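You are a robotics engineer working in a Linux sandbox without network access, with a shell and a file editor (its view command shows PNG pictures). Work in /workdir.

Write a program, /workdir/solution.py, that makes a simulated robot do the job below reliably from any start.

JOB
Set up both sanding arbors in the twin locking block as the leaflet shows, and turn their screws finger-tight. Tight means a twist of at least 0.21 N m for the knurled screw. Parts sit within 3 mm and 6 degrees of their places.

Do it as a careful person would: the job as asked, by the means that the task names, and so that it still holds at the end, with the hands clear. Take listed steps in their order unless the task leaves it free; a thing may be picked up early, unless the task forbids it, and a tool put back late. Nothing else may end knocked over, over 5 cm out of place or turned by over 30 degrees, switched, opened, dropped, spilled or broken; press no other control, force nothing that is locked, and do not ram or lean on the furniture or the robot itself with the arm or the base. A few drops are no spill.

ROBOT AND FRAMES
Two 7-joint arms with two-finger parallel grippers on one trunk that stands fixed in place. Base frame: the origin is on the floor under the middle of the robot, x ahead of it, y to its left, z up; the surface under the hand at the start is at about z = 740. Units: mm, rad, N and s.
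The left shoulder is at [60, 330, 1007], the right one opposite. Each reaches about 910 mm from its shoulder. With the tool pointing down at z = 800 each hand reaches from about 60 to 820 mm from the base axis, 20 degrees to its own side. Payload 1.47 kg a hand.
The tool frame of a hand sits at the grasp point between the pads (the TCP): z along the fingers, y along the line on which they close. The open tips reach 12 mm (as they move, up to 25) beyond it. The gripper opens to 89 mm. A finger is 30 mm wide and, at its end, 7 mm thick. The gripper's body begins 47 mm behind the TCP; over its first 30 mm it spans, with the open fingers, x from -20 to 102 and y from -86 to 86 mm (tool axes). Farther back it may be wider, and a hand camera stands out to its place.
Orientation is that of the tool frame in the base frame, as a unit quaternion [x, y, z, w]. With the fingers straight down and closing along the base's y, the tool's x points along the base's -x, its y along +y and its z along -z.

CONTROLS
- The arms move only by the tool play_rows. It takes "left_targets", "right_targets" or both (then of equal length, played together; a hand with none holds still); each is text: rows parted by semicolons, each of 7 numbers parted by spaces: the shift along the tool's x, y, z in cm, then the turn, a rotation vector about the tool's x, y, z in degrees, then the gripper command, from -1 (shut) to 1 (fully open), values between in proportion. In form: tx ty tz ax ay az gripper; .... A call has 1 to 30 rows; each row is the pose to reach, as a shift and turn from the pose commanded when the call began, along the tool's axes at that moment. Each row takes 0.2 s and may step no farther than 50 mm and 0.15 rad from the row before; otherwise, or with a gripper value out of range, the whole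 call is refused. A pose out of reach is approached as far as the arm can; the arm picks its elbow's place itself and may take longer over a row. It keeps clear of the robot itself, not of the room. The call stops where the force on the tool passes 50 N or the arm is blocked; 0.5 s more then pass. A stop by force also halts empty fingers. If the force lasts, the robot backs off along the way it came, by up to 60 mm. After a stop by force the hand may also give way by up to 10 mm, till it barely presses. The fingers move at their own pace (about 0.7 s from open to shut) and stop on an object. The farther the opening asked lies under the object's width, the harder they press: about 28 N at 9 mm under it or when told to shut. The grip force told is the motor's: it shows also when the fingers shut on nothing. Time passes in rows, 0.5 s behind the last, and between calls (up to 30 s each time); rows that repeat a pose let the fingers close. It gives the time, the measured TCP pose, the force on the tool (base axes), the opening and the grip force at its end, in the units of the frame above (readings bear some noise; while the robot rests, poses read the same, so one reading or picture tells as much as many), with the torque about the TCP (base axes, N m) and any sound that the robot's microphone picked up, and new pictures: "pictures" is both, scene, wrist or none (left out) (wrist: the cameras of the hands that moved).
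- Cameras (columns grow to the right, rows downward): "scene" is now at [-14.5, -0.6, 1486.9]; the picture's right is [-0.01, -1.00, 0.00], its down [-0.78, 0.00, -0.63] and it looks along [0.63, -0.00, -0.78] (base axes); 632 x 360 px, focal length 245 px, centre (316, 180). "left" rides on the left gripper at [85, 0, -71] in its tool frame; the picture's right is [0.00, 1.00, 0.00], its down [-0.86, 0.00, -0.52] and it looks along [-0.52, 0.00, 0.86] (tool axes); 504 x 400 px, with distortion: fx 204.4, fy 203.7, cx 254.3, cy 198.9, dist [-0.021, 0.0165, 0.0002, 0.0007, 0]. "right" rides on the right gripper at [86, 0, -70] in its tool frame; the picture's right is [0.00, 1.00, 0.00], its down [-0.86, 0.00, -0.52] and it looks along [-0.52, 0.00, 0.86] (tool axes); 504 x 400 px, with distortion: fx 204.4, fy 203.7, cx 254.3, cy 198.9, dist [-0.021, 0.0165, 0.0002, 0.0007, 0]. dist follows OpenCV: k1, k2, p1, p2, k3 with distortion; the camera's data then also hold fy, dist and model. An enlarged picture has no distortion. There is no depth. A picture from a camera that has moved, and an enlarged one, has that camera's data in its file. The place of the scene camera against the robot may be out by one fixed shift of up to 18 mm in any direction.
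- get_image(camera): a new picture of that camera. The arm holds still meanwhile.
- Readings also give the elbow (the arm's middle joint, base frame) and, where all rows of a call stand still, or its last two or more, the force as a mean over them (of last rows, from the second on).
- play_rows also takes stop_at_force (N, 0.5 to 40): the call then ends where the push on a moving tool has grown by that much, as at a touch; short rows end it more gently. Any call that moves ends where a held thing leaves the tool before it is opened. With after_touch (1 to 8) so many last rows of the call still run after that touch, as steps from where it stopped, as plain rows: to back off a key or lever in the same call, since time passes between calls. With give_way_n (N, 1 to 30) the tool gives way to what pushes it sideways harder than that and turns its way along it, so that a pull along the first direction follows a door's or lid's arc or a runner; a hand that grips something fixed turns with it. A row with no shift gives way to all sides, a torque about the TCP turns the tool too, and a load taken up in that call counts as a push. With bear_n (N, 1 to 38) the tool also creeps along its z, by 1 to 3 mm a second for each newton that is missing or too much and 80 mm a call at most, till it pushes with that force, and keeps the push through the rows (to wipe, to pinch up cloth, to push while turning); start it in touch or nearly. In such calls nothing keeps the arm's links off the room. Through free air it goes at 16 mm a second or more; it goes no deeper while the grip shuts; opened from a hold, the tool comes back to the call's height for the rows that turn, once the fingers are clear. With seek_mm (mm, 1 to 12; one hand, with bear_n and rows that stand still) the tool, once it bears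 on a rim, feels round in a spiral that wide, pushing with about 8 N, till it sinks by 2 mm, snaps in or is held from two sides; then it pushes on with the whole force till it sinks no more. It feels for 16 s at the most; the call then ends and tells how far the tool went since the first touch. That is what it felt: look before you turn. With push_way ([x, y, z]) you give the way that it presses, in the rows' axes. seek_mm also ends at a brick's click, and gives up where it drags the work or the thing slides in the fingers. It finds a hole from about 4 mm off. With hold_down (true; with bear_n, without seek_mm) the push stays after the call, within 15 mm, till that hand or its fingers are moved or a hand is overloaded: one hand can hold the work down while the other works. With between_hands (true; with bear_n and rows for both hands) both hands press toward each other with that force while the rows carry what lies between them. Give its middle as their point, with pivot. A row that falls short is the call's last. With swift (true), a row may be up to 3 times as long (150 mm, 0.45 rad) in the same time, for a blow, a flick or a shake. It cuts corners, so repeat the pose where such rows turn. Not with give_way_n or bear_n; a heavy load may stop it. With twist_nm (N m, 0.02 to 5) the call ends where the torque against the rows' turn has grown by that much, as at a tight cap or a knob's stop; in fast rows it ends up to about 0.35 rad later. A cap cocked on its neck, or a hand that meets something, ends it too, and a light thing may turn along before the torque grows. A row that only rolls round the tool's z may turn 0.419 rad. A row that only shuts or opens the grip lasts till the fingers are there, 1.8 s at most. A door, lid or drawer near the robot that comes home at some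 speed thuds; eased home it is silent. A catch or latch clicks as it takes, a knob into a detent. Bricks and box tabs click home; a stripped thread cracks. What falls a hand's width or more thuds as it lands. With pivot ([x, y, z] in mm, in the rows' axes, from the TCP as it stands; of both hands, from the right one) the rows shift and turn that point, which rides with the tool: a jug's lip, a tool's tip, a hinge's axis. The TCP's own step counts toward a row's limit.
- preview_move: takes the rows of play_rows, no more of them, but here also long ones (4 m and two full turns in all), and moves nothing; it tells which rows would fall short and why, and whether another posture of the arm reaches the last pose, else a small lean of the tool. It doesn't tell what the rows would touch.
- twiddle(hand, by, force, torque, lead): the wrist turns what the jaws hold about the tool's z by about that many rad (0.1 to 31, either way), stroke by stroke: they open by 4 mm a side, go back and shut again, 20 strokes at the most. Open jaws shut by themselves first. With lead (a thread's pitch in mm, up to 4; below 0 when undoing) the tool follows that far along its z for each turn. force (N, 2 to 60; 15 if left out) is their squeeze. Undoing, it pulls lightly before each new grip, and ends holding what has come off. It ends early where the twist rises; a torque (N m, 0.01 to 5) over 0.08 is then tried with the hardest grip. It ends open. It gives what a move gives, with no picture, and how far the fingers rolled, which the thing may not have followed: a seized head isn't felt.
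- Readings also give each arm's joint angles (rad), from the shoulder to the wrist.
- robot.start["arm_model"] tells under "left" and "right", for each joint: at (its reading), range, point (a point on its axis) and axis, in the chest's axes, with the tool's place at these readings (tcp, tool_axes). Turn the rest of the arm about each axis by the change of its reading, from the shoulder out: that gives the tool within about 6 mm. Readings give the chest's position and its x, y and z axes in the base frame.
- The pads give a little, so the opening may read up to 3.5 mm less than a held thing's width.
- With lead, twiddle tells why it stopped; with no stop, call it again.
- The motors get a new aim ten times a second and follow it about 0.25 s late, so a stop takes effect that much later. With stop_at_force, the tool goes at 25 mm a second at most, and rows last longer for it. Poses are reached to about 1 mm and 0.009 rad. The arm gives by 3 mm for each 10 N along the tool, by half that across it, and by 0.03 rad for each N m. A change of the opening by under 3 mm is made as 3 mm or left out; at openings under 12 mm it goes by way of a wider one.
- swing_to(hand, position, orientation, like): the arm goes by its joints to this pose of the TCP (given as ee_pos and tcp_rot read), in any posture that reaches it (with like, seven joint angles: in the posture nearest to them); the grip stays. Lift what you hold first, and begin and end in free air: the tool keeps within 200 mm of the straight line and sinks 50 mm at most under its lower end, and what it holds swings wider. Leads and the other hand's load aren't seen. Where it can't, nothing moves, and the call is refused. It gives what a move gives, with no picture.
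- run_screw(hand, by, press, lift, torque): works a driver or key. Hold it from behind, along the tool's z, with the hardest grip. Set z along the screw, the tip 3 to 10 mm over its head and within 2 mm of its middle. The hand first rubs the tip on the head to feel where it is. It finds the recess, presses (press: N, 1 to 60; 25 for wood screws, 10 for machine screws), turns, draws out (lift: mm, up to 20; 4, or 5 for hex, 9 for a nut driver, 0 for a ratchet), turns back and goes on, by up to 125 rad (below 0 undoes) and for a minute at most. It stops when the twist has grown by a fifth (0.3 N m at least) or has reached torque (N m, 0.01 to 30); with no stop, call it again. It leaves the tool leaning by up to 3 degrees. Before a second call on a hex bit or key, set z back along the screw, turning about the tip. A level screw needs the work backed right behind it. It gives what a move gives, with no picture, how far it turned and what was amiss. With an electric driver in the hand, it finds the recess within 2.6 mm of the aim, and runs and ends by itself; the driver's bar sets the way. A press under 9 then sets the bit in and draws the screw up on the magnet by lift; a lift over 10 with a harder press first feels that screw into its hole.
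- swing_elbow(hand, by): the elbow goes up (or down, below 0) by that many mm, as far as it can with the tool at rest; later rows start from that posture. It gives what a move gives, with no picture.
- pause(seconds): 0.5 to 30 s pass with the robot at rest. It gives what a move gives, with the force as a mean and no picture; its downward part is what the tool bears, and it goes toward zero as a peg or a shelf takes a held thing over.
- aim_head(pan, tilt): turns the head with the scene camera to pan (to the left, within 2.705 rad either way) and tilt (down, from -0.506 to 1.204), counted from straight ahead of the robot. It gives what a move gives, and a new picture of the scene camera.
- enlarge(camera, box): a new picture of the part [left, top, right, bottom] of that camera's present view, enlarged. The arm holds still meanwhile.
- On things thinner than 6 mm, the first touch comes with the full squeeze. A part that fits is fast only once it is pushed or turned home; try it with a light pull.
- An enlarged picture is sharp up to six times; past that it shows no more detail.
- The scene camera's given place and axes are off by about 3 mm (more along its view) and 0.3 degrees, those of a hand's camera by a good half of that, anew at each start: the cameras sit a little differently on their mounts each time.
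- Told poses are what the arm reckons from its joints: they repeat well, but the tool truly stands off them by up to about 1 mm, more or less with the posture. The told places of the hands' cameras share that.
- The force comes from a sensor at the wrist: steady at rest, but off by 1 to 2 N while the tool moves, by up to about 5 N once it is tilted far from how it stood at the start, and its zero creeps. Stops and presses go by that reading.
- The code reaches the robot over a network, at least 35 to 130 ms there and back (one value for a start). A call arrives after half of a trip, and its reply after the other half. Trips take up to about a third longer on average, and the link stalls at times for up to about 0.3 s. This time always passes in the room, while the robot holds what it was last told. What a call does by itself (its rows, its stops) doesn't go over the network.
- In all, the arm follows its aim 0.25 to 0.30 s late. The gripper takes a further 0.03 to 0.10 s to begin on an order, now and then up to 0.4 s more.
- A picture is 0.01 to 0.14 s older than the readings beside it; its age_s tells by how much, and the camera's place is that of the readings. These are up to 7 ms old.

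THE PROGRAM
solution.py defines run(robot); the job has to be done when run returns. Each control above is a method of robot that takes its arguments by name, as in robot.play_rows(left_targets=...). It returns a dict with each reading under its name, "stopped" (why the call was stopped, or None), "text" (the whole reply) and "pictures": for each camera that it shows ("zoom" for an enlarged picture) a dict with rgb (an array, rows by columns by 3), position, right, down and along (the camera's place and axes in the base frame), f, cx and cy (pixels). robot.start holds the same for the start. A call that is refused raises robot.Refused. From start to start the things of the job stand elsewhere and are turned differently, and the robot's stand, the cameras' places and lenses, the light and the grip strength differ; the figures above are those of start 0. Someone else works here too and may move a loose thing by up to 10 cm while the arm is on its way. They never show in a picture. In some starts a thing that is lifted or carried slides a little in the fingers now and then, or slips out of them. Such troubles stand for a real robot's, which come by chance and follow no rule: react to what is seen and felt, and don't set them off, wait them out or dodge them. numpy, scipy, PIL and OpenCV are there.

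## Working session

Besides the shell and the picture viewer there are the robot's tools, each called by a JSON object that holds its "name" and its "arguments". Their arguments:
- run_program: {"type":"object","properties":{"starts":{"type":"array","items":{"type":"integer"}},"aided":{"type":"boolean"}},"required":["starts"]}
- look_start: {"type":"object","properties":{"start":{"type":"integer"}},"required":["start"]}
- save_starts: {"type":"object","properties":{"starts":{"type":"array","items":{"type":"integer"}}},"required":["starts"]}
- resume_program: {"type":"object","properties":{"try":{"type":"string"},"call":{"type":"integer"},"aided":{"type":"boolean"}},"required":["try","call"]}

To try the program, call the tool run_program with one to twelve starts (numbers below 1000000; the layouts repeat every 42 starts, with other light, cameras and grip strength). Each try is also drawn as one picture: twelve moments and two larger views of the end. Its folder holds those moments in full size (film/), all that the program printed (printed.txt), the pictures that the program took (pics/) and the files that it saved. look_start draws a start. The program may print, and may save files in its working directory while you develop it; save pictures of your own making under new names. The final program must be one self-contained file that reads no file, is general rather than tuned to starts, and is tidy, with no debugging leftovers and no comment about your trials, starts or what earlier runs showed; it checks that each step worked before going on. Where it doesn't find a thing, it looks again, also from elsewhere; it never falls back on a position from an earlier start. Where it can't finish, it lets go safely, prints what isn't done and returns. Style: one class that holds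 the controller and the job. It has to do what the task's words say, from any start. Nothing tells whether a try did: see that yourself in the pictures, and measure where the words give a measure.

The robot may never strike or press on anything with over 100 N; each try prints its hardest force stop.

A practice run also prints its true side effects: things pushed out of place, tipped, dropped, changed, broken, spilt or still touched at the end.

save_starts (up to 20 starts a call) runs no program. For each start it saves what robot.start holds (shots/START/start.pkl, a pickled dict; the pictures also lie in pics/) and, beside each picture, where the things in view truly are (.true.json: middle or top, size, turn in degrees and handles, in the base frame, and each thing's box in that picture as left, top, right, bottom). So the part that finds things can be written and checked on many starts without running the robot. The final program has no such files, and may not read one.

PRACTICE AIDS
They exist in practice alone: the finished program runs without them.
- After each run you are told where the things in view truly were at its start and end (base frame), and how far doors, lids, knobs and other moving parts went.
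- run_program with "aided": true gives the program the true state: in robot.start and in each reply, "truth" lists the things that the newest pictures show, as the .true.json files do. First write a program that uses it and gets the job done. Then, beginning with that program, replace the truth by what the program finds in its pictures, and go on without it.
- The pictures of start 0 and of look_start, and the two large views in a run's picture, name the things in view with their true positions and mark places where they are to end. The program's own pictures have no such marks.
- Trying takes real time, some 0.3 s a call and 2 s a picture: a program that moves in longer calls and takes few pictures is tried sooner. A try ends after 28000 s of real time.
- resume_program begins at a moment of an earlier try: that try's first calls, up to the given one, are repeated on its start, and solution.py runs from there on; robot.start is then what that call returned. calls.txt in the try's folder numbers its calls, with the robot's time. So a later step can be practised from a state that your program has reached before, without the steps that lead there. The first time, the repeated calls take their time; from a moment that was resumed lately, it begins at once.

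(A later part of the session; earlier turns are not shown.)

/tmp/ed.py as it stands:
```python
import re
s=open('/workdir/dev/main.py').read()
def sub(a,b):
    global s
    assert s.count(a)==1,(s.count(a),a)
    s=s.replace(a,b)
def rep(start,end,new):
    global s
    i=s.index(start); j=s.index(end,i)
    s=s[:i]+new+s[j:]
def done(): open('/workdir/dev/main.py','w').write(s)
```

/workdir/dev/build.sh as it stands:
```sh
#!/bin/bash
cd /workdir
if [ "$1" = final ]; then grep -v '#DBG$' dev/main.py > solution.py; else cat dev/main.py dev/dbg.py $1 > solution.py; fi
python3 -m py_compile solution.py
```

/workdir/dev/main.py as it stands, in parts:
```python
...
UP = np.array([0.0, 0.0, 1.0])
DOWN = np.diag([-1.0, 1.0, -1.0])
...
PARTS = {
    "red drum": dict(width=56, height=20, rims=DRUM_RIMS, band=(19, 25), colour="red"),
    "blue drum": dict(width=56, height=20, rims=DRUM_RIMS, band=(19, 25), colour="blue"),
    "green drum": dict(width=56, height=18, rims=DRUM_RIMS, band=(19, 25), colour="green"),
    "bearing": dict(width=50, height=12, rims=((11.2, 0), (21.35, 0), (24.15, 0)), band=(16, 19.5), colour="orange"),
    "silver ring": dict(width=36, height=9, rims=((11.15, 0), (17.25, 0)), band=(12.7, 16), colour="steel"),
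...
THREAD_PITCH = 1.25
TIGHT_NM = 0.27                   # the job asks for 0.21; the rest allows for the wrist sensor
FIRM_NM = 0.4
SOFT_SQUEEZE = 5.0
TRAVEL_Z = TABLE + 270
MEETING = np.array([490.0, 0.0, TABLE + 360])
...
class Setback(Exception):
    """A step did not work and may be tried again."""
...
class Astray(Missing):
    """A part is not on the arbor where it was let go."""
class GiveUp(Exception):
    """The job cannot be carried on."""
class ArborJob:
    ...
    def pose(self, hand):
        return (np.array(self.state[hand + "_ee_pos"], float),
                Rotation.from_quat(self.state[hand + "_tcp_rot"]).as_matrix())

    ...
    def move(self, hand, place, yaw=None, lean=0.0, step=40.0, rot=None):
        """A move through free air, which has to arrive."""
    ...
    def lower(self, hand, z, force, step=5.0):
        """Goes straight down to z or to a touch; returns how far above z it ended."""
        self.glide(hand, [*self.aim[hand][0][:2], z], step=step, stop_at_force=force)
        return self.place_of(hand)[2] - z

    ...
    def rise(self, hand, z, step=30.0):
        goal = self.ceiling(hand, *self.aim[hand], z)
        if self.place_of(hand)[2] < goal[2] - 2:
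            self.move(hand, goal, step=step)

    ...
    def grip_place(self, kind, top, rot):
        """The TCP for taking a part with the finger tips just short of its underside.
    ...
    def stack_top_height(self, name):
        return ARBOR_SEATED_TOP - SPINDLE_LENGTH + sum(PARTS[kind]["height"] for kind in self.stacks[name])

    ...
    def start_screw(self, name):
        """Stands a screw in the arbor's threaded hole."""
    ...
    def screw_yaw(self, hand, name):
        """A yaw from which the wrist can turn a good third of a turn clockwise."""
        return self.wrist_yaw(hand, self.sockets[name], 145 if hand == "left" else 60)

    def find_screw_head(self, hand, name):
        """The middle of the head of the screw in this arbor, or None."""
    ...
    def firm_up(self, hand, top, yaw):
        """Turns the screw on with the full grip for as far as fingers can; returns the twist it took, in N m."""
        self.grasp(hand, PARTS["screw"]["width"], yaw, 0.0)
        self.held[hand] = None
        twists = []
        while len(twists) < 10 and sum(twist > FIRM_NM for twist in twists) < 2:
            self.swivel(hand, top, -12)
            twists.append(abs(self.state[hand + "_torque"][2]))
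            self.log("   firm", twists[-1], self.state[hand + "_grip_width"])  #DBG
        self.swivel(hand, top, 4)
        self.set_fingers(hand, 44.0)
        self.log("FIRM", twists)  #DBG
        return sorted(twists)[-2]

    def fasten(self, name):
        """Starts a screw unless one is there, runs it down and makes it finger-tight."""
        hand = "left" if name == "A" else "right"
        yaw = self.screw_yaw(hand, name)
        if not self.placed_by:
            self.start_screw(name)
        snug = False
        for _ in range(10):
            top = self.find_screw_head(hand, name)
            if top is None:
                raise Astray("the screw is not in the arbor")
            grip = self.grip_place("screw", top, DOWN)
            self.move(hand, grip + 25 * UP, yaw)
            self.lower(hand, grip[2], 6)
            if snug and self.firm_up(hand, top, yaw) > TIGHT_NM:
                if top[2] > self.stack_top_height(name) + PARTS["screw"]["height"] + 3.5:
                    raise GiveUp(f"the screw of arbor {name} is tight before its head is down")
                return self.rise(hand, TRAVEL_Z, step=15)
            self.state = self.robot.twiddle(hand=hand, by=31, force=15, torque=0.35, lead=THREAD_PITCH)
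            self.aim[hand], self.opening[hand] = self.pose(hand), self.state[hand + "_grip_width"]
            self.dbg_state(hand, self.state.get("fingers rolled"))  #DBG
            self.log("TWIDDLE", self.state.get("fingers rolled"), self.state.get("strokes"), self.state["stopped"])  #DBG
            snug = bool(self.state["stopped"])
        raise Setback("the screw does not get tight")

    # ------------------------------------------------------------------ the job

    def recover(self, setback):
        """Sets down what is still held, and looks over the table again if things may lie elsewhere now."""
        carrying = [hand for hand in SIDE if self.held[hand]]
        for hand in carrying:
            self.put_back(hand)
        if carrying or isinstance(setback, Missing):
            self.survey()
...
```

{"name": "run_program", "arguments": {"starts": [13,18,19,4,9,12,15,17,3,42]}}

```text
start 13: the program ran to its end; ended at 1181 s after 551 calls; force stops 0; side effects: none; picture: runs/023_start13/film.png
truly, at the start (base frame, mm): long arbor middle [513.0, 280.0, 835.0], turned -69.0 degrees; black distance ring middle [514.0, -40.0, 747.0], turned 101.0 degrees; guide bearing middle [442.0, 106.0, 746.0], turned 66.0 degrees; silver distance ring middle [507.0, -112.0, 744.0], turned 71.0 degrees; red sanding drum middle [449.0, -290.0, 750.0], turned 75.0 degrees; cup washer middle [608.0, 152.0, 745.0], turned 101.0 degrees; long arbor middle [597.0, 312.0, 835.0], turned -44.0 degrees; silver distance ring middle [425.0, 33.0, 744.0], turned 99.0 degrees; blue sanding drum middle [422.0, -181.0, 750.0], turned 84.0 degrees; silver distance ring middle [442.0, -87.0, 744.0], turned 85.0 degrees; green polishing drum middle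 [612.0, -211.0, 749.0], turned 95.0 degrees; cup washer middle [490.0, 39.0, 745.0], turned 84.0 degrees; knurled screw middle [610.0, -284.0, 764.0], turned 92.0 degrees; knurled screw middle [613.0, -343.0, 764.0], turned 92.0 degrees; arbor stand middle [555.0, 296.0, 780.0], turned -69.0 degrees; screw stand middle [611.0, -314.0, 753.0], turned -88.0 degrees
truly, at the end (base frame, mm): long arbor middle [598.0, -84.0, 843.0], turned -92.0 degrees; black distance ring middle [598.0, 49.0, 877.0], turned 135.0 degrees; guide bearing middle [598.0, 49.0, 891.0], turned 75.0 degrees; silver distance ring middle [598.0, -84.0, 903.0], turned 44.0 degrees; red sanding drum middle [597.0, 49.0, 916.0], turned 87.0 degrees; cup washer middle [598.0, -84.0, 930.0], turned 103.0 degrees; long arbor middle [598.0, 49.0, 843.0], turned -92.0 degrees; silver distance ring middle [598.0, 49.0, 901.0], turned 102.0 degrees; blue sanding drum middle [598.0, -83.0, 889.0], turned 70.0 degrees; silver distance ring middle [598.0, -83.0, 874.0], turned 66.0 degrees; green polishing drum middle [598.0, -84.0, 916.0], turned 27.0 degrees; cup washer middle [598.0, 49.0, 930.0], turned 79.0 degrees; knurled screw middle [598.0, -84.0, 934.0], turned -35.0 degrees; knurled screw middle [598.0, 49.0, 934.0], turned 46.0 degrees; brown mailer left inner wall middle [348.0, -524.0, 741.0], turned to 0.0 degrees (shut 90.0, open 0.0); left sprung finger middle [537.0, 620.0, 849.0], turned to -0.0 degrees (shut 0.0, open 16.0)
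truly, parts that move: left sprung finger turns from 0 (shut) to 16 (open) degrees: -0 at the start, -0 to -0 on the way, -0 at the end; brown mailer left inner wall turns from 90 (shut) to 0 (open) degrees: 0 at the start, 0 to 0 on the way, 0 at the end; brown mailer left wall top turns from 90 (shut) to 0 (open) degrees: 0 at the start, 0 to 0 on the way, 0 at the end; brown mailer left lid wing turns from 90 (shut) to 0 (open) degrees: 0 at the start, 0 to 0 on the way, 0 at the end

start 18: the program ran to its end; ended at 1152 s after 550 calls; force stops 1, the hardest at 50 N; side effects: none; picture: runs/023_start18/film.png
truly, at the start (base frame, mm): long arbor middle [498.0, 213.0, 835.0], turned -81.0 degrees; black distance ring middle [569.0, -138.0, 747.0], turned 88.0 degrees; guide bearing middle [495.0, 86.0, 746.0], turned 112.0 degrees; silver distance ring middle [499.0, -167.0, 744.0], turned 103.0 degrees; red sanding drum middle [524.0, -389.0, 750.0], turned 90.0 degrees; cup washer middle [605.0, 106.0, 745.0], turned 89.0 degrees; long arbor middle [587.0, 228.0, 835.0], turned -56.0 degrees; silver distance ring middle [467.0, -10.0, 744.0], turned 117.0 degrees; blue sanding drum middle [482.0, -245.0, 750.0], turned 103.0 degrees; silver distance ring middle [558.0, 5.0, 744.0], turned 76.0 degrees; green polishing drum middle [588.0, -263.0, 749.0], turned 99.0 degrees; cup washer middle [553.0, -67.0, 745.0], turned 124.0 degrees; knurled screw middle [711.0, -278.0, 764.0], turned 94.0 degrees; knurled screw middle [715.0, -338.0, 764.0], turned 94.0 degrees; arbor stand middle [542.0, 221.0, 780.0], turned -81.0 degrees; scrap tray middle [568.0, 423.0, 755.0], turned -90.0 degrees
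truly, at the end (base frame, mm): long arbor middle [648.0, -1.0, 843.0], turned -92.0 degrees; black distance ring middle [648.0, -1.0, 877.0], turned 90.0 degrees; guide bearing middle [648.0, -1.0, 891.0], turned 119.0 degrees; silver distance ring middle [648.0, -132.0, 874.0], turned 109.0 degrees; red sanding drum middle [648.0, -1.0, 916.0], turned 70.0 degrees; cup washer middle [648.0, -132.0, 930.0], turned 47.0 degrees; long arbor middle [648.0, -132.0, 843.0], turned -91.0 degrees; silver distance ring middle [648.0, -1.0, 901.0], turned 117.0 degrees; blue sanding drum middle [648.0, -132.0, 889.0], turned 101.0 degrees; silver distance ring middle [648.0, -133.0, 903.0], turned 72.0 degrees; green polishing drum middle [648.0, -132.0, 916.0], turned 87.0 degrees; cup washer middle [648.0, -1.0, 930.0], turned 112.0 degrees; knurled screw middle [648.0, -132.0, 934.0], turned -29.0 degrees; knurled screw middle [648.0, -1.0, 934.0], turned 58.0 degrees; left sprung finger middle [587.0, 570.0, 849.0], turned to -0.0 degrees (shut 0.0, open 16.0); brown mailer left inner wall middle [398.0, -574.0, 741.0], turned to 0.0 degrees (shut 90.0, open 0.0)
truly, parts that move: left sprung finger turns from 0 (shut) to 16 (open) degrees: -0 at the start, -0 to -0 on the way, -0 at the end; right sprung finger turns from 0 (shut) to 16 (open) degrees: -0 at the start, -0 to -0 on the way, -0 at the end; brown mailer left inner wall turns from 90 (shut) to 0 (open) degrees: 0 at the start, 0 to 0 on the way, 0 at the end

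start 19: the program ran to its end; ended at 1125 s after 538 calls; force stops 0; side effects: none; picture: runs/023_start19/film.png
truly, at the start (base frame, mm): long arbor middle [502.0, 301.0, 835.0], turned -99.0 degrees; black distance ring middle [505.0, -41.0, 747.0], turned 120.0 degrees; guide bearing middle [436.0, 148.0, 746.0], turned 79.0 degrees; silver distance ring middle [506.0, -149.0, 744.0], turned 94.0 degrees; red sanding drum middle [416.0, -292.0, 750.0], turned 92.0 degrees; cup washer middle [506.0, 80.0, 745.0], turned 96.0 degrees; long arbor middle [590.0, 286.0, 835.0], turned -74.0 degrees; silver distance ring middle [444.0, 27.0, 744.0], turned 77.0 degrees; blue sanding drum middle [432.0, -126.0, 750.0], turned 114.0 degrees; silver distance ring middle [431.0, -44.0, 744.0], turned 85.0 degrees; green polishing drum middle [527.0, -267.0, 749.0], turned 69.0 degrees; cup washer middle [514.0, 19.0, 745.0], turned 88.0 degrees; knurled screw middle [665.0, -273.0, 764.0], turned 113.0 degrees; knurled screw middle [689.0, -329.0, 764.0], turned 113.0 degrees; arbor stand middle [546.0, 294.0, 780.0], turned -99.0 degrees; arbor leaflet middle [787.0, -17.0, 953.0], turned -90.0 degrees
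truly, at the end (base frame, mm): long arbor middle [598.0, 49.0, 843.0], turned -92.0 degrees; black distance ring middle [598.0, 48.0, 877.0], turned 139.0 degrees; guide bearing middle [598.0, 48.0, 891.0], turned 73.0 degrees; silver distance ring middle [598.0, -84.0, 874.0], turned 85.0 degrees; red sanding drum middle [598.0, 48.0, 916.0], turned 109.0 degrees; cup washer middle [598.0, 48.0, 930.0], turned 93.0 degrees; long arbor middle [598.0, -83.0, 843.0], turned -92.0 degrees; silver distance ring middle [598.0, 48.0, 901.0], turned 82.0 degrees; blue sanding drum middle [598.0, -83.0, 889.0], turned 97.0 degrees; silver distance ring middle [598.0, -83.0, 903.0], turned 55.0 degrees; green polishing drum middle [598.0, -84.0, 916.0], turned 66.0 degrees; cup washer middle [598.0, -83.0, 930.0], turned 60.0 degrees; knurled screw middle [598.0, -83.0, 934.0], turned 72.0 degrees; knurled screw middle [598.0, 49.0, 934.0], turned 29.0 degrees; brown mailer left inner wall middle [348.0, -524.0, 741.0], turned to 0.0 degrees (shut 90.0, open 0.0); arbor stand middle [546.0, 294.0, 780.0], turned -99.0 degrees
truly, parts that move: left sprung finger turns from 0 (shut) to 16 (open) degrees: -0 at the start, -0 to -0 on the way, -0 at the end; brown mailer left inner wall turns from 90 (shut) to 0 (open) degrees: 0 at the start, 0 to 0 on the way, 0 at the end; brown mailer left wall top turns from 90 (shut) to 0 (open) degrees: 0 at the start, 0 to 0 on the way, 0 at the end; brown mailer left lid wing turns from 90 (shut) to 0 (open) degrees: 0 at the start, 0 to 0 on the way, 0 at the end

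start 4: the program ran to its end; ended at 1197 s after 550 calls; force stops 0; side effects: none; picture: runs/023_start4/film.png
truly, at the start (base frame, mm): long arbor middle [499.0, 245.0, 835.0], turned -78.0 degrees; black distance ring middle [491.0, -82.0, 747.0], turned 108.0 degrees; guide bearing middle [437.0, 145.0, 746.0], turned 87.0 degrees; silver distance ring middle [496.0, -158.0, 744.0], turned 68.0 degrees; red sanding drum middle [438.0, -320.0, 750.0], turned 59.0 degrees; cup washer middle [512.0, 106.0, 745.0], turned 57.0 degrees; long arbor middle [587.0, 263.0, 835.0], turned -53.0 degrees; silver distance ring middle [437.0, 37.0, 744.0], turned 62.0 degrees; blue sanding drum middle [424.0, -178.0, 750.0], turned 101.0 degrees; silver distance ring middle [418.0, -33.0, 744.0], turned 110.0 degrees; green polishing drum middle [571.0, -324.0, 749.0], turned 80.0 degrees; cup washer middle [498.0, -12.0, 745.0], turned 99.0 degrees; knurled screw middle [593.0, -189.0, 764.0], turned 90.0 degrees; knurled screw middle [593.0, -249.0, 764.0], turned 90.0 degrees; screw stand middle [593.0, -219.0, 753.0], turned -90.0 degrees; arbor stand middle [543.0, 254.0, 780.0], turned -78.0 degrees
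truly, at the end (base frame, mm): long arbor middle [598.0, -83.0, 843.0], turned -92.0 degrees; black distance ring middle [598.0, 50.0, 877.0], turned 107.0 degrees; guide bearing middle [598.0, 50.0, 891.0], turned 71.0 degrees; silver distance ring middle [599.0, -83.0, 874.0], turned 63.0 degrees; red sanding drum middle [598.0, 50.0, 916.0], turned 76.0 degrees; cup washer middle [598.0, -83.0, 930.0], turned 40.0 degrees; long arbor middle [598.0, 50.0, 843.0], turned -92.0 degrees; silver distance ring middle [598.0, 50.0, 901.0], turned 63.0 degrees; blue sanding drum middle [598.0, -83.0, 889.0], turned 93.0 degrees; silver distance ring middle [599.0, -83.0, 903.0], turned 81.0 degrees; green polishing drum middle [599.0, -83.0, 916.0], turned 115.0 degrees; cup washer middle [598.0, 50.0, 930.0], turned 88.0 degrees; knurled screw middle [598.0, -83.0, 934.0], turned -161.0 degrees; knurled screw middle [598.0, 50.0, 934.0], turned 38.0 degrees; brown mailer left inner wall middle [348.0, -524.0, 741.0], turned to 0.0 degrees (shut 90.0, open 0.0); left sprung finger middle [537.0, 620.0, 849.0], turned to -0.0 degrees (shut 0.0, open 16.0)
truly, parts that move: left sprung finger turns from 0 (shut) to 16 (open) degrees: -0 at the start, -0 to -0 on the way, -0 at the end; brown mailer left inner wall turns from 90 (shut) to 0 (open) degrees: 0 at the start, 0 to 0 on the way, 0 at the end; brown mailer left wall top turns from 90 (shut) to 0 (open) degrees: 0 at the start, 0 to 0 on the way, 0 at the end; brown mailer left lid wing turns from 90 (shut) to 0 (open) degrees: 0 at the start, 0 to 0 on the way, 0 at the end

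start 9: the program ran to its end; ended at 1133 s after 545 calls; force stops 0; side effects: none; picture: runs/023_start9/film.png
truly, at the start (base frame, mm): long arbor middle [501.0, 274.0, 835.0], turned -104.0 degrees; black distance ring middle [489.0, -82.0, 747.0], turned 102.0 degrees; guide bearing middle [447.0, 148.0, 746.0], turned 105.0 degrees; silver distance ring middle [571.0, -198.0, 744.0], turned 95.0 degrees; red sanding drum middle [420.0, -300.0, 750.0], turned 82.0 degrees; cup washer middle [518.0, 110.0, 745.0], turned 87.0 degrees; long arbor middle [588.0, 252.0, 835.0], turned -79.0 degrees; silver distance ring middle [450.0, 48.0, 744.0], turned 95.0 degrees; blue sanding drum middle [443.0, -210.0, 750.0], turned 77.0 degrees; silver distance ring middle [404.0, -63.0, 744.0], turned 93.0 degrees; green polishing drum middle [540.0, -318.0, 749.0], turned 106.0 degrees; cup washer middle [485.0, -17.0, 745.0], turned 76.0 degrees; knurled screw middle [702.0, -276.0, 764.0], turned 84.0 degrees; knurled screw middle [696.0, -336.0, 764.0], turned 84.0 degrees; arbor stand middle [544.0, 263.0, 780.0], turned -104.0 degrees; scrap tray middle [518.0, 473.0, 755.0], turned -90.0 degrees
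truly, at the end (base frame, mm): long arbor middle [598.0, 49.0, 843.0], turned -92.0 degrees; black distance ring middle [598.0, 48.0, 877.0], turned 101.0 degrees; guide bearing middle [598.0, 48.0, 891.0], turned 100.0 degrees; silver distance ring middle [598.0, -82.0, 903.0], turned 131.0 degrees; red sanding drum middle [598.0, 49.0, 916.0], turned 99.0 degrees; cup washer middle [598.0, -82.0, 930.0], turned 64.0 degrees; long arbor middle [598.0, -82.0, 843.0], turned -92.0 degrees; silver distance ring middle [598.0, 49.0, 901.0], turned 116.0 degrees; blue sanding drum middle [598.0, -82.0, 889.0], turned 74.0 degrees; silver distance ring middle [598.0, -82.0, 874.0], turned 73.0 degrees; green polishing drum middle [598.0, -82.0, 916.0], turned 97.0 degrees; cup washer middle [598.0, 49.0, 930.0], turned 57.0 degrees; knurled screw middle [598.0, -82.0, 934.0], turned -124.0 degrees; knurled screw middle [598.0, 49.0, 934.0], turned 16.0 degrees; brown mailer left inner wall middle [348.0, -524.0, 741.0], turned to 0.0 degrees (shut 90.0, open 0.0); left sprung finger middle [537.0, 620.0, 849.0], turned to -0.0 degrees (shut 0.0, open 16.0)
truly, parts that move: left sprung finger turns from 0 (shut) to 16 (open) degrees: -0 at the start, -0 to -0 on the way, -0 at the end; brown mailer left inner wall turns from 90 (shut) to 0 (open) degrees: 0 at the start, 0 to 0 on the way, 0 at the end; brown mailer left wall top turns from 90 (shut) to 0 (open) degrees: 0 at the start, 0 to 0 on the way, 0 at the end; brown mailer left lid wing turns from 90 (shut) to 0 (open) degrees: 0 at the start, 0 to 0 on the way, 0 at the end

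start 12: the program ran to its end; ended at 1143 s after 541 calls; force stops 0; side effects: none; picture: runs/023_start12/film.png
truly, at the start (base frame, mm): long arbor middle [501.0, 264.0, 835.0], turned -77.0 degrees; black distance ring middle [497.0, -42.0, 747.0], turned 106.0 degrees; guide bearing middle [476.0, 165.0, 746.0], turned 111.0 degrees; silver distance ring middle [437.0, -102.0, 744.0], turned 78.0 degrees; red sanding drum middle [416.0, -296.0, 750.0], turned 97.0 degrees; cup washer middle [512.0, 91.0, 745.0], turned 70.0 degrees; long arbor middle [589.0, 284.0, 835.0], turned -52.0 degrees; silver distance ring middle [416.0, 63.0, 744.0], turned 78.0 degrees; blue sanding drum middle [428.0, -172.0, 750.0], turned 80.0 degrees; silver distance ring middle [439.0, -28.0, 744.0], turned 89.0 degrees; green polishing drum middle [559.0, -229.0, 749.0], turned 116.0 degrees; cup washer middle [514.0, 20.0, 745.0], turned 87.0 degrees; knurled screw middle [671.0, -286.0, 764.0], turned 127.0 degrees; knurled screw middle [707.0, -334.0, 764.0], turned 127.0 degrees; arbor stand middle [545.0, 274.0, 780.0], turned -77.0 degrees
truly, at the end (base frame, mm): long arbor middle [598.0, -83.0, 843.0], turned -92.0 degrees; black distance ring middle [598.0, 50.0, 877.0], turned 128.0 degrees; guide bearing middle [598.0, 49.0, 891.0], turned 53.0 degrees; silver distance ring middle [598.0, -83.0, 874.0], turned 138.0 degrees; red sanding drum middle [598.0, 50.0, 916.0], turned 118.0 degrees; cup washer middle [598.0, 49.0, 930.0], turned 72.0 degrees; long arbor middle [598.0, 49.0, 843.0], turned -92.0 degrees; silver distance ring middle [598.0, 49.0, 901.0], turned 89.0 degrees; blue sanding drum middle [598.0, -83.0, 889.0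], turned 71.0 degrees; silver distance ring middle [598.0, -83.0, 903.0], turned 62.0 degrees; green polishing drum middle [598.0, -83.0, 916.0], turned 113.0 degrees; cup washer middle [598.0, -83.0, 930.0], turned 62.0 degrees; knurled screw middle [598.0, -83.0, 934.0], turned 60.0 degrees; knurled screw middle [598.0, 49.0, 934.0], turned 60.0 degrees; brown mailer left inner wall middle [348.0, -524.0, 741.0], turned to 0.0 degrees (shut 90.0, open 0.0); left sprung finger middle [537.0, 620.0, 849.0], turned to -0.0 degrees (shut 0.0, open 16.0)
truly, parts that move: left sprung finger turns from 0 (shut) to 16 (open) degrees: -0 at the start, -0 to -0 on the way, -0 at the end; brown mailer left inner wall turns from 90 (shut) to 0 (open) degrees: 0 at the start, 0 to 0 on the way, 0 at the end; brown mailer left wall top turns from 90 (shut) to 0 (open) degrees: 0 at the start, 0 to 0 on the way, 0 at the end; brown mailer left lid wing turns from 90 (shut) to 0 (open) degrees: 0 at the start, 0 to 0 on the way, 0 at the end

start 15: the program ran to its end; ended at 1085 s after 529 calls; force stops 0; side effects: none; picture: runs/023_start15/film.png
truly, at the start (base frame, mm): long arbor middle [540.0, 241.0, 835.0], turned -95.0 degrees; black distance ring middle [517.0, -38.0, 747.0], turned 91.0 degrees; guide bearing middle [409.0, 142.0, 746.0], turned 91.0 degrees; silver distance ring middle [504.0, -111.0, 744.0], turned 86.0 degrees; red sanding drum middle [432.0, -305.0, 750.0], turned 81.0 degrees; cup washer middle [545.0, 145.0, 745.0], turned 93.0 degrees; long arbor middle [630.0, 233.0, 835.0], turned -70.0 degrees; silver distance ring middle [482.0, 99.0, 744.0], turned 122.0 degrees; blue sanding drum middle [425.0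, -185.0, 750.0], turned 72.0 degrees; silver distance ring middle [417.0, -19.0, 744.0], turned 109.0 degrees; green polishing drum middle [532.0, -301.0, 749.0], turned 58.0 degrees; cup washer middle [507.0, 32.0, 745.0], turned 104.0 degrees; knurled screw middle [631.0, -249.0, 764.0], turned 121.0 degrees; knurled screw middle [662.0, -300.0, 764.0], turned 121.0 degrees; arbor stand middle [585.0, 237.0, 780.0], turned -95.0 degrees; screw stand middle [647.0, -275.0, 753.0], turned -59.0 degrees
truly, at the end (base frame, mm): long arbor middle [598.0, 49.0, 843.0], turned -92.0 degrees; black distance ring middle [598.0, 49.0, 877.0], turned 124.0 degrees; guide bearing middle [598.0, 49.0, 891.0], turned 91.0 degrees; silver distance ring middle [598.0, -82.0, 903.0], turned 65.0 degrees; red sanding drum middle [598.0, 49.0, 916.0], turned 102.0 degrees; cup washer middle [599.0, 49.0, 930.0], turned -4.0 degrees; long arbor middle [598.0, -83.0, 843.0], turned -92.0 degrees; silver distance ring middle [598.0, 49.0, 901.0], turned 121.0 degrees; blue sanding drum middle [598.0, -82.0, 889.0], turned 66.0 degrees; silver distance ring middle [598.0, -82.0, 874.0], turned 86.0 degrees; green polishing drum middle [598.0, -82.0, 916.0], turned 65.0 degrees; cup washer middle [598.0, -82.0, 930.0], turned 87.0 degrees; knurled screw middle [598.0, 49.0, 934.0], turned 38.0 degrees; knurled screw middle [598.0, -83.0, 934.0], turned 12.0 degrees; brown mailer left inner wall middle [348.0, -524.0, 741.0], turned to 0.0 degrees (shut 90.0, open 0.0); left sprung finger middle [537.0, 620.0, 849.0], turned to -0.0 degrees (shut 0.0, open 16.0)
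truly, parts that move: left sprung finger turns from 0 (shut) to 16 (open) degrees: -0 at the start, -0 to -0 on the way, -0 at the end; brown mailer left inner wall turns from 90 (shut) to 0 (open) degrees: 0 at the start, 0 to 0 on the way, 0 at the end; brown mailer left wall top turns from 90 (shut) to 0 (open) degrees: 0 at the start, 0 to 0 on the way, 0 at the end

start 17: the program ran to its end; ended at 1116 s after 530 calls; force stops 0; side effects: none; picture: runs/023_start17/film.png
truly, at the start (base frame, mm): long arbor middle [542.0, 257.0, 835.0], turned -89.0 degrees; black distance ring middle [503.0, -52.0, 747.0], turned 80.0 degrees; guide bearing middle [441.0, 191.0, 746.0], turned 74.0 degrees; silver distance ring middle [504.0, -190.0, 744.0], turned 86.0 degrees; red sanding drum middle [422.0, -285.0, 750.0], turned 95.0 degrees; cup washer middle [516.0, 112.0, 745.0], turned 59.0 degrees; long arbor middle [632.0, 258.0, 835.0], turned -64.0 degrees; silver distance ring middle [418.0, 38.0, 744.0], turned 91.0 degrees; blue sanding drum middle [435.0, -124.0, 750.0], turned 106.0 degrees; silver distance ring middle [514.0, -118.0, 744.0], turned 101.0 degrees; green polishing drum middle [534.0, -297.0, 749.0], turned 101.0 degrees; cup washer middle [504.0, 5.0, 745.0], turned 85.0 degrees; knurled screw middle [635.0, -265.0, 764.0], turned 126.0 degrees; knurled screw middle [671.0, -313.0, 764.0], turned 126.0 degrees; arbor stand middle [587.0, 257.0, 780.0], turned -89.0 degrees; arbor leaflet middle [787.0, -17.0, 953.0], turned -90.0 degrees
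truly, at the end (base frame, mm): long arbor middle [598.0, 49.0, 843.0], turned -91.0 degrees; black distance ring middle [598.0, 49.0, 877.0], turned 100.0 degrees; guide bearing middle [598.0, 49.0, 891.0], turned 74.0 degrees; silver distance ring middle [598.0, -84.0, 874.0], turned 82.0 degrees; red sanding drum middle [598.0, 49.0, 916.0], turned 106.0 degrees; cup washer middle [598.0, 49.0, 930.0], turned 43.0 degrees; long arbor middle [598.0, -84.0, 843.0], turned -92.0 degrees; silver distance ring middle [598.0, 49.0, 901.0], turned 94.0 degrees; blue sanding drum middle [598.0, -84.0, 889.0], turned 87.0 degrees; silver distance ring middle [598.0, -84.0, 903.0], turned 84.0 degrees; green polishing drum middle [598.0, -84.0, 916.0], turned 102.0 degrees; cup washer middle [598.0, -84.0, 930.0], turned 50.0 degrees; knurled screw middle [598.0, 49.0, 934.0], turned 35.0 degrees; knurled screw middle [598.0, -84.0, 934.0], turned 12.0 degrees; brown mailer left inner wall middle [348.0, -524.0, 741.0], turned to 0.0 degrees (shut 90.0, open 0.0); brown mailer left wall top middle [348.0, -557.0, 741.0], turned to 0.0 degrees (shut 90.0, open 0.0)
truly, parts that move: left sprung finger turns from 0 (shut) to 16 (open) degrees: -0 at the start, -0 to -0 on the way, -0 at the end; brown mailer left inner wall turns from 90 (shut) to 0 (open) degrees: 0 at the start, 0 to 0 on the way, 0 at the end; brown mailer left wall top turns from 90 (shut) to 0 (open) degrees: 0 at the start, 0 to 0 on the way, 0 at the end

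start 3: the program ran to its end; ended at 1184 s after 572 calls; force stops 0; side effects: none; picture: runs/023_start3/film.png
truly, at the start (base frame, mm): long arbor middle [470.0, 241.0, 835.0], turned -91.0 degrees; black distance ring middle [500.0, -76.0, 747.0], turned 114.0 degrees; guide bearing middle [443.0, 109.0, 746.0], turned 103.0 degrees; silver distance ring middle [543.0, -190.0, 744.0], turned 95.0 degrees; red sanding drum middle [448.0, -292.0, 750.0], turned 88.0 degrees; cup washer middle [619.0, 155.0, 745.0], turned 110.0 degrees; long arbor middle [560.0, 239.0, 835.0], turned -66.0 degrees; silver distance ring middle [409.0, 30.0, 744.0], turned 105.0 degrees; blue sanding drum middle [424.0, -138.0, 750.0], turned 92.0 degrees; silver distance ring middle [402.0, -70.0, 744.0], turned 89.0 degrees; green polishing drum middle [541.0, -285.0, 749.0], turned 108.0 degrees; cup washer middle [498.0, 31.0, 745.0], turned 60.0 degrees; knurled screw middle [642.0, -198.0, 764.0], turned 79.0 degrees; knurled screw middle [630.0, -257.0, 764.0], turned 79.0 degrees; arbor stand middle [515.0, 240.0, 780.0], turned -91.0 degrees; screw stand middle [636.0, -227.0, 753.0], turned -101.0 degrees
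truly, at the end (base frame, mm): long arbor middle [598.0, 49.0, 843.0], turned -92.0 degrees; black distance ring middle [598.0, 49.0, 877.0], turned 118.0 degrees; guide bearing middle [598.0, 49.0, 891.0], turned 76.0 degrees; silver distance ring middle [598.0, -83.0, 903.0], turned 150.0 degrees; red sanding drum middle [598.0, 49.0, 916.0], turned 72.0 degrees; cup washer middle [598.0, -83.0, 930.0], turned 107.0 degrees; long arbor middle [598.0, -83.0, 843.0], turned -92.0 degrees; silver distance ring middle [598.0, 49.0, 901.0], turned 112.0 degrees; blue sanding drum middle [598.0, -83.0, 889.0], turned 76.0 degrees; silver distance ring middle [598.0, -83.0, 874.0], turned 121.0 degrees; green polishing drum middle [598.0, -83.0, 916.0], turned 110.0 degrees; cup washer middle [598.0, 48.0, 930.0], turned 42.0 degrees; knurled screw middle [598.0, -83.0, 934.0], turned -33.0 degrees; knurled screw middle [598.0, 49.0, 934.0], turned 81.0 degrees; brown mailer left inner wall middle [348.0, -524.0, 741.0], turned to 0.0 degrees (shut 90.0, open 0.0); brown mailer left wall top middle [348.0, -557.0, 741.0], turned to 0.0 degrees (shut 90.0, open 0.0)
truly, parts that move: left sprung finger turns from 0 (shut) to 16 (open) degrees: -0 at the start, -0 to -0 on the way, -0 at the end; brown mailer left inner wall turns from 90 (shut) to 0 (open) degrees: 0 at the start, 0 to 0 on the way, 0 at the end; brown mailer left wall top turns from 90 (shut) to 0 (open) degrees: 0 at the start, 0 to 0 on the way, 0 at the end

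start 42: the program ran to its end; ended at 1162 s after 543 calls; force stops 0; side effects: none; picture: runs/023_start42/film.png
truly, at the start (base frame, mm): long arbor middle [568.0, 267.0, 835.0], turned -66.0 degrees; black distance ring middle [509.0, -66.0, 747.0], turned 103.0 degrees; guide bearing middle [426.0, 178.0, 746.0], turned 125.0 degrees; silver distance ring middle [481.0, -137.0, 744.0], turned 116.0 degrees; red sanding drum middle [441.0, -310.0, 750.0], turned 104.0 degrees; cup washer middle [549.0, 155.0, 745.0], turned 97.0 degrees; long arbor middle [651.0, 303.0, 835.0], turned -41.0 degrees; silver distance ring middle [466.0, 24.0, 744.0], turned 81.0 degrees; blue sanding drum middle [434.0, -205.0, 750.0], turned 88.0 degrees; silver distance ring middle [425.0, -71.0, 744.0], turned 105.0 degrees; green polishing drum middle [528.0, -259.0, 749.0], turned 85.0 degrees; cup washer middle [500.0, 94.0, 745.0], turned 95.0 degrees; knurled screw middle [644.0, -221.0, 764.0], turned 67.0 degrees; knurled screw middle [620.0, -276.0, 764.0], turned 67.0 degrees; arbor stand middle [609.0, 285.0, 780.0], turned -66.0 degrees; scrap tray middle [518.0, 473.0, 755.0], turned -90.0 degrees
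truly, at the end (base frame, mm): long arbor middle [598.0, -83.0, 843.0], turned -92.0 degrees; black distance ring middle [598.0, 50.0, 877.0], turned 101.0 degrees; guide bearing middle [598.0, 50.0, 891.0], turned 118.0 degrees; silver distance ring middle [598.0, -83.0, 874.0], turned 107.0 degrees; red sanding drum middle [598.0, 50.0, 916.0], turned 122.0 degrees; cup washer middle [598.0, 50.0, 930.0], turned 2.0 degrees; long arbor middle [598.0, 50.0, 843.0], turned -92.0 degrees; silver distance ring middle [598.0, 50.0, 901.0], turned 85.0 degrees; blue sanding drum middle [598.0, -83.0, 889.0], turned 75.0 degrees; silver distance ring middle [598.0, -82.0, 903.0], turned 86.0 degrees; green polishing drum middle [598.0, -83.0, 916.0], turned 90.0 degrees; cup washer middle [598.0, -83.0, 930.0], turned 76.0 degrees; knurled screw middle [598.0, -83.0, 934.0], turned -57.0 degrees; knurled screw middle [598.0, 50.0, 934.0], turned -4.0 degrees; brown mailer left inner wall middle [348.0, -524.0, 741.0], turned to 0.0 degrees (shut 90.0, open 0.0); left sprung finger middle [537.0, 620.0, 849.0], turned to -0.0 degrees (shut 0.0, open 16.0)
truly, parts that move: left sprung finger turns from 0 (shut) to 16 (open) degrees: -0 at the start, -0 to -0 on the way, -0 at the end; brown mailer left inner wall turns from 90 (shut) to 0 (open) degrees: 0 at the start, 0 to 0 on the way, 0 at the end; brown mailer left wall top turns from 90 (shut) to 0 (open) degrees: 0 at the start, 0 to 0 on the way, 0 at the end
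```

```bash
cd /workdir; for s in 13 18 19 4 9 12 15 17 3 42; do echo "== $s"; grep "SETBACK\|FIRM\|SOUND\|pressed\|after twist\|after seek\|DETOUR\|arbor twist\|force on the tool passed\|Stopped" runs/023_start$s/log.txt | cut -c1-170; cat runs/023_start$s/printed.txt | head -3; done; grep -n -B6 -A6 "50 N\|passed" runs/023_start18/log.txt | cut -c1-260 | head -40
```

```text
== 13
[101] arbor twist 0 9.12
[103] arbor twist 6 8.42
[106] arbor twist -6 7.52
[109] arbor twist 14 1.22
[274] left after twist 1.0
[287] pressed 12 1.99
[288] pressed 24 1.59
[436] pressed 12 1.99
[437] pressed 24 1.89
[439] pressed 36 1.89
[440] pressed 36 1.79
[480] left after seek -0.6
[937] FIRM [0.2, 0.22, 0.37, 0.35, 0.32, 0.26, 0.21, 0.3, 0.23, 0.25]
[1173] FIRM [0.26, 0.23, 0.22, 0.26, 0.32, 0.3, 0.29, 0.21, 0.26, 0.26]
== 18
[239] left after twist 0.3
[431] left after seek 12.0
[434] left after twist 12.0
[437] left after twist 6.4
[440] left after twist 5.1
[443] left after twist 1.9
[505] DETOUR [ 577.31  -78.99 1009.89]
[557]   . r [647.5, -131.5, 933.7] yaw -1 F [-1.9, -0.5, 1.8] Tz -0.01 w 54.4 13.1 j [0.3, 0.5, 0.1, 1.4, -0.0, 1.2, -2.8] {'bear_n': 7, 'push_way': [0.0039, -0.006, 1.0]
[557] left after seek 1.2
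[634] DETOUR [ 578.42  -79.15 1010.03]
[693] screw depth after seek 12.0
[899] FIRM [0.29, 0.27, 0.33, 0.31, 0.39, 0.34, 0.31, 0.21, 0.41, 0.26]
[954] screw depth after seek 12.4
[1145] FIRM [0.18, 0.29, 0.31, 0.21, 0.22, 0.29, 0.29, 0.44, 0.21, 0.17]
== 19
[623] DETOUR [ 583.26  -71.27 1009.97]
[890] FIRM [0.26, 0.25, 0.32, 0.34, 0.34, 0.36, 0.31, 0.24, 0.34, 0.36]
[1118] FIRM [0.24, 0.24, 0.24, 0.27, 0.29, 0.34, 0.31, 0.31, 0.25, 0.25]
== 4
[265] left after twist 0.5
[556] left after seek 6.2
[560] left after twist 2.1
[562] left after twist 0.2
[661] DETOUR [ 584.27  -70.64 1010.17]
[937] FIRM [0.24, 0.19, 0.33, 0.36, 0.35, 0.34, 0.23, 0.28, 0.3, 0.22]
[994] screw depth after seek 12.3
[1190] FIRM [0.24, 0.39, 0.29, 0.34, 0.36, 0.23, 0.15, 0.39, 0.2, 0.49]
== 9
[440] left after seek -0.5
[528] left after seek 2.9
[530] left after twist 2.7
[533] left after twist 0.3
[622] DETOUR [ 582.76  -70.76 1009.97]
[889] FIRM [0.19, 0.31, 0.28, 0.34, 0.34, 0.27, 0.11, 0.38, 0.22, 0.29]
[1126] FIRM [0.2, 0.24, 0.23, 0.27, 0.29, 0.2, 0.3, 0.35, 0.39, 0.27]
== 12
[133] arbor twist 0 7.91
[135] arbor twist 6 6.91
[137] arbor twist -6 0.21
[617] DETOUR [ 583.33  -71.05 1009.93]
[888] FIRM [0.19, 0.32, 0.33, 0.22, 0.18, 0.26, 0.28, 0.19, 0.36, 0.27]
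[947] screw depth after seek 11.9
[1136] FIRM [0.16, 0.26, 0.21, 0.37, 0.3, 0.25, 0.29, 0.35, 0.31, 0.25]
== 15
[337] left after seek -0.4
[589] DETOUR [ 584.08  -71.47 1009.79]
[839] FIRM [0.27, 0.27, 0.32, 0.44, 0.31, 0.52]
[896] screw depth after seek 12.5
[1078] FIRM [0.2, 0.21, 0.24, 0.23, 0.28, 0.27, 0.41, 0.43]
== 17
[248] left after twist 0.5
[361] left after seek 0.1
[549] left after seek 0.1
[879] FIRM [0.17, 0.26, 0.29, 0.31, 0.37, 0.33, 0.28, 0.18, 0.34, 0.25]
[1109] FIRM [0.25, 0.36, 0.31, 0.33, 0.33, 0.23, 0.14, 0.38, 0.3, 0.23]
== 3
[198] SETBACK Astray('the black ring is not on the spindle')
[303] left after twist 0.8
[418] left after seek 0.3
[511] left after twist 6.8
[514] left after twist 6.1
[517] left after twist 6.5
[520] left after twist 1.5
[947] FIRM [0.26, 0.42, 0.3, 0.36, 0.41]
[1177] FIRM [0.23, 0.21, 0.2, 0.28, 0.34, 0.38, 0.34, 0.21, 0.18, 0.3]
== 42
[205] left after seek 0.53
[373] left after seek 38.0
[378] left after twist 0.2
[488] left after seek 0.1
[569] left after seek 0.3
[663] DETOUR [ 582.74  -71.81 1009.89]
[925] FIRM [0.15, 0.31, 0.27, 0.29, 0.3, 0.33, 0.29, 0.22, 0.24, 0.25]
[968] screw depth after seek 12.0
[1155] FIRM [0.15, 0.12, 0.16, 0.2, 0.21, 0.22, 0.27, 0.31, 0.29, 0.2]
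523-[551] locate [ 649.64 -132.46  972.39] -> (array([ 649.62, -132.48,  972.38]), array([-0.03,  0.  ,  1.  ]), 0.9375) [0.9, 0.87, 0.79]
524-[551] held green drum expected [-1.85  0.16  8.43] seen [-1.83  0.14  8.44] tilt -1.88 0.94
525-[551] moved in hand [ 0.02 -0.02  0.01] -0.0
526-[553]   . r [647.2, -131.4, 960.9] yaw -1 F [-0.6, -0.3, -0.7] Tz -0.01 w 52.8 9.1 j [0.3, 0.5, 0.1, 1.3, -0.0, 1.3, -2.8]   
527-[554]   . r [648.0, -131.6, 950.7] yaw -1 F [-0.9, 0.0, -0.4] Tz -0.01 w 54.4 13.4 j [0.3, 0.5, 0.1, 1.4, -0.0, 1.2, -2.8] {'stop_at_force': 7} stopped in row 6 (right hand): the force on the tool changed by as much as was asked; the commanded pose now lie
528-[554] left 18.2
529:[557]   . r [647.5, -131.5, 933.7] yaw -1 F [-1.9, -0.5, 1.8] Tz -0.01 w 54.4 13.1 j [0.3, 0.5, 0.1, 1.4, -0.0, 1.2, -2.8] {'bear_n': 7, 'push_way': [0.0039, -0.006, 1.0], 'seek_mm': 3} stopped in row 3 (right hand): the force on the tool passed its limit 
530:[557]   . newkey stops so far 1, the hardest at 50 N
531-[557] left after seek 1.2
532-[558]   . r [648.6, -131.6, 933.0] yaw -1 F [-0.5, -0.2, -0.3] Tz -0.01 w 68.0 0.0 j [0.3, 0.5, 0.1, 1.4, -0.0, 1.2, -2.8]   
533-[560]   . r [648.3, -131.4, 980.5] yaw -1 F [-0.5, -0.1, -0.2] Tz -0.01 w 68.0 0.0 j [0.3, 0.5, 0.1, 1.3, -0.0, 1.3, -2.8]   
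534-[561]   . r [647.1, -130.6, 979.1] yaw -1 F [-0.4, 0.3, 0.2] Tz -0.01 w 27.2 0.0 j [0.3, 0.5, 0.1, 1.3, -0.0, 1.3, -2.8]   
535-[562]   . r [647.1, -130.6, 979.0] yaw -1 F [-0.5, 0.2, 0.2] Tz -0.01 w 27.2 0.1 j [0.3, 0.5, 0.1, 1.3, -0.0, 1.3, -2.8]   
536-[565]   . r [647.2, -130.7, 951.0] yaw -1 F [-0.4, -0.1, 1.0] Tz -0.01 w 27.2 0.0 j [0.3, 0.5, 0.1, 1.4, -0.0, 1.2, -2.8] {'stop_at_force': 5} stopped in row 10 (right hand): the force on the tool changed by as much as was asked; the commanded pose now lie
```

```bash
cd /workdir; cat > /tmp/e.py <<'E'
exec(open('/tmp/ed.py').read())
rep('    def fasten','    # ------------------------------------------------------------------ the job','''    def run_down(self, hand):
        """Twiddles the screw in; returns whether it has begun to resist."""
        self.state = self.robot.twiddle(hand=hand, by=31, force=15, torque=SNUG_NM, lead=THREAD_PITCH)
        self.aim[hand], self.opening[hand] = self.pose(hand), self.state[hand + "_grip_width"]
        self.dbg_state(hand, self.state.get("fingers rolled"))  #DBG
        self.log("TWIDDLE", self.state.get("fingers rolled"), self.state.get("strokes"), self.state["stopped"])  #DBG
        return bool(self.state["stopped"])

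    def fasten(self, name):
        """Starts a screw unless one is there, runs it down, and turns it until it has been felt to be tight twice."""
        hand = "left" if name == "A" else "right"
        yaw = self.screw_yaw(hand, name)
        if not self.placed_by:
            self.start_screw(name)
        snug, felt_tight = False, 0
        for _ in range(12):
            top = self.find_screw_head(hand, name)
            if top is None:
                raise Astray("the screw is not in the arbor")
            grip = self.grip_place("screw", top, DOWN)
            self.move(hand, grip + 25 * UP, yaw)
            self.lower(hand, grip[2], 6)
            twist = self.firm_up(hand, top, yaw) if snug else 0.0
            felt_tight += (twist > TIGHT_NM) + (twist > FIRM_NM)
            if felt_tight >= 2:
                if top[2] > self.stack_top_height(name) + PARTS["screw"]["height"] + 3.5:
                    raise GiveUp(f"the screw of arbor {name} is tight before its head is down")
                return self.rise(hand, TRAVEL_Z, step=15)
            snug = twist > TIGHT_NM or self.run_down(hand)
        raise Setback("the screw does not get tight")

''')
sub("FIRM_NM = 0.4\n","FIRM_NM = 0.4\nSNUG_NM = 0.35                    # what twiddle is asked for; its quick strokes overrate the twist\n")
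sub("        return sorted(twists)[-2]","        return float(sorted(twists)[-2])")
done()
E
python3 /tmp/e.py; dev/build.sh
cat > dev/sum.sh <<'E'
#!/bin/bash
for d in /workdir/runs/$1_start*; do echo "== $(basename $d)"; grep "SETBACK\|FIRM\|SOUND\|arbor twist\|passed its limit\|STUDY\|handover" $d/log.txt | cut -c1-150; head -3 $d/printed.txt; done
E
chmod +x dev/sum.sh
```

```text
(no output)
```

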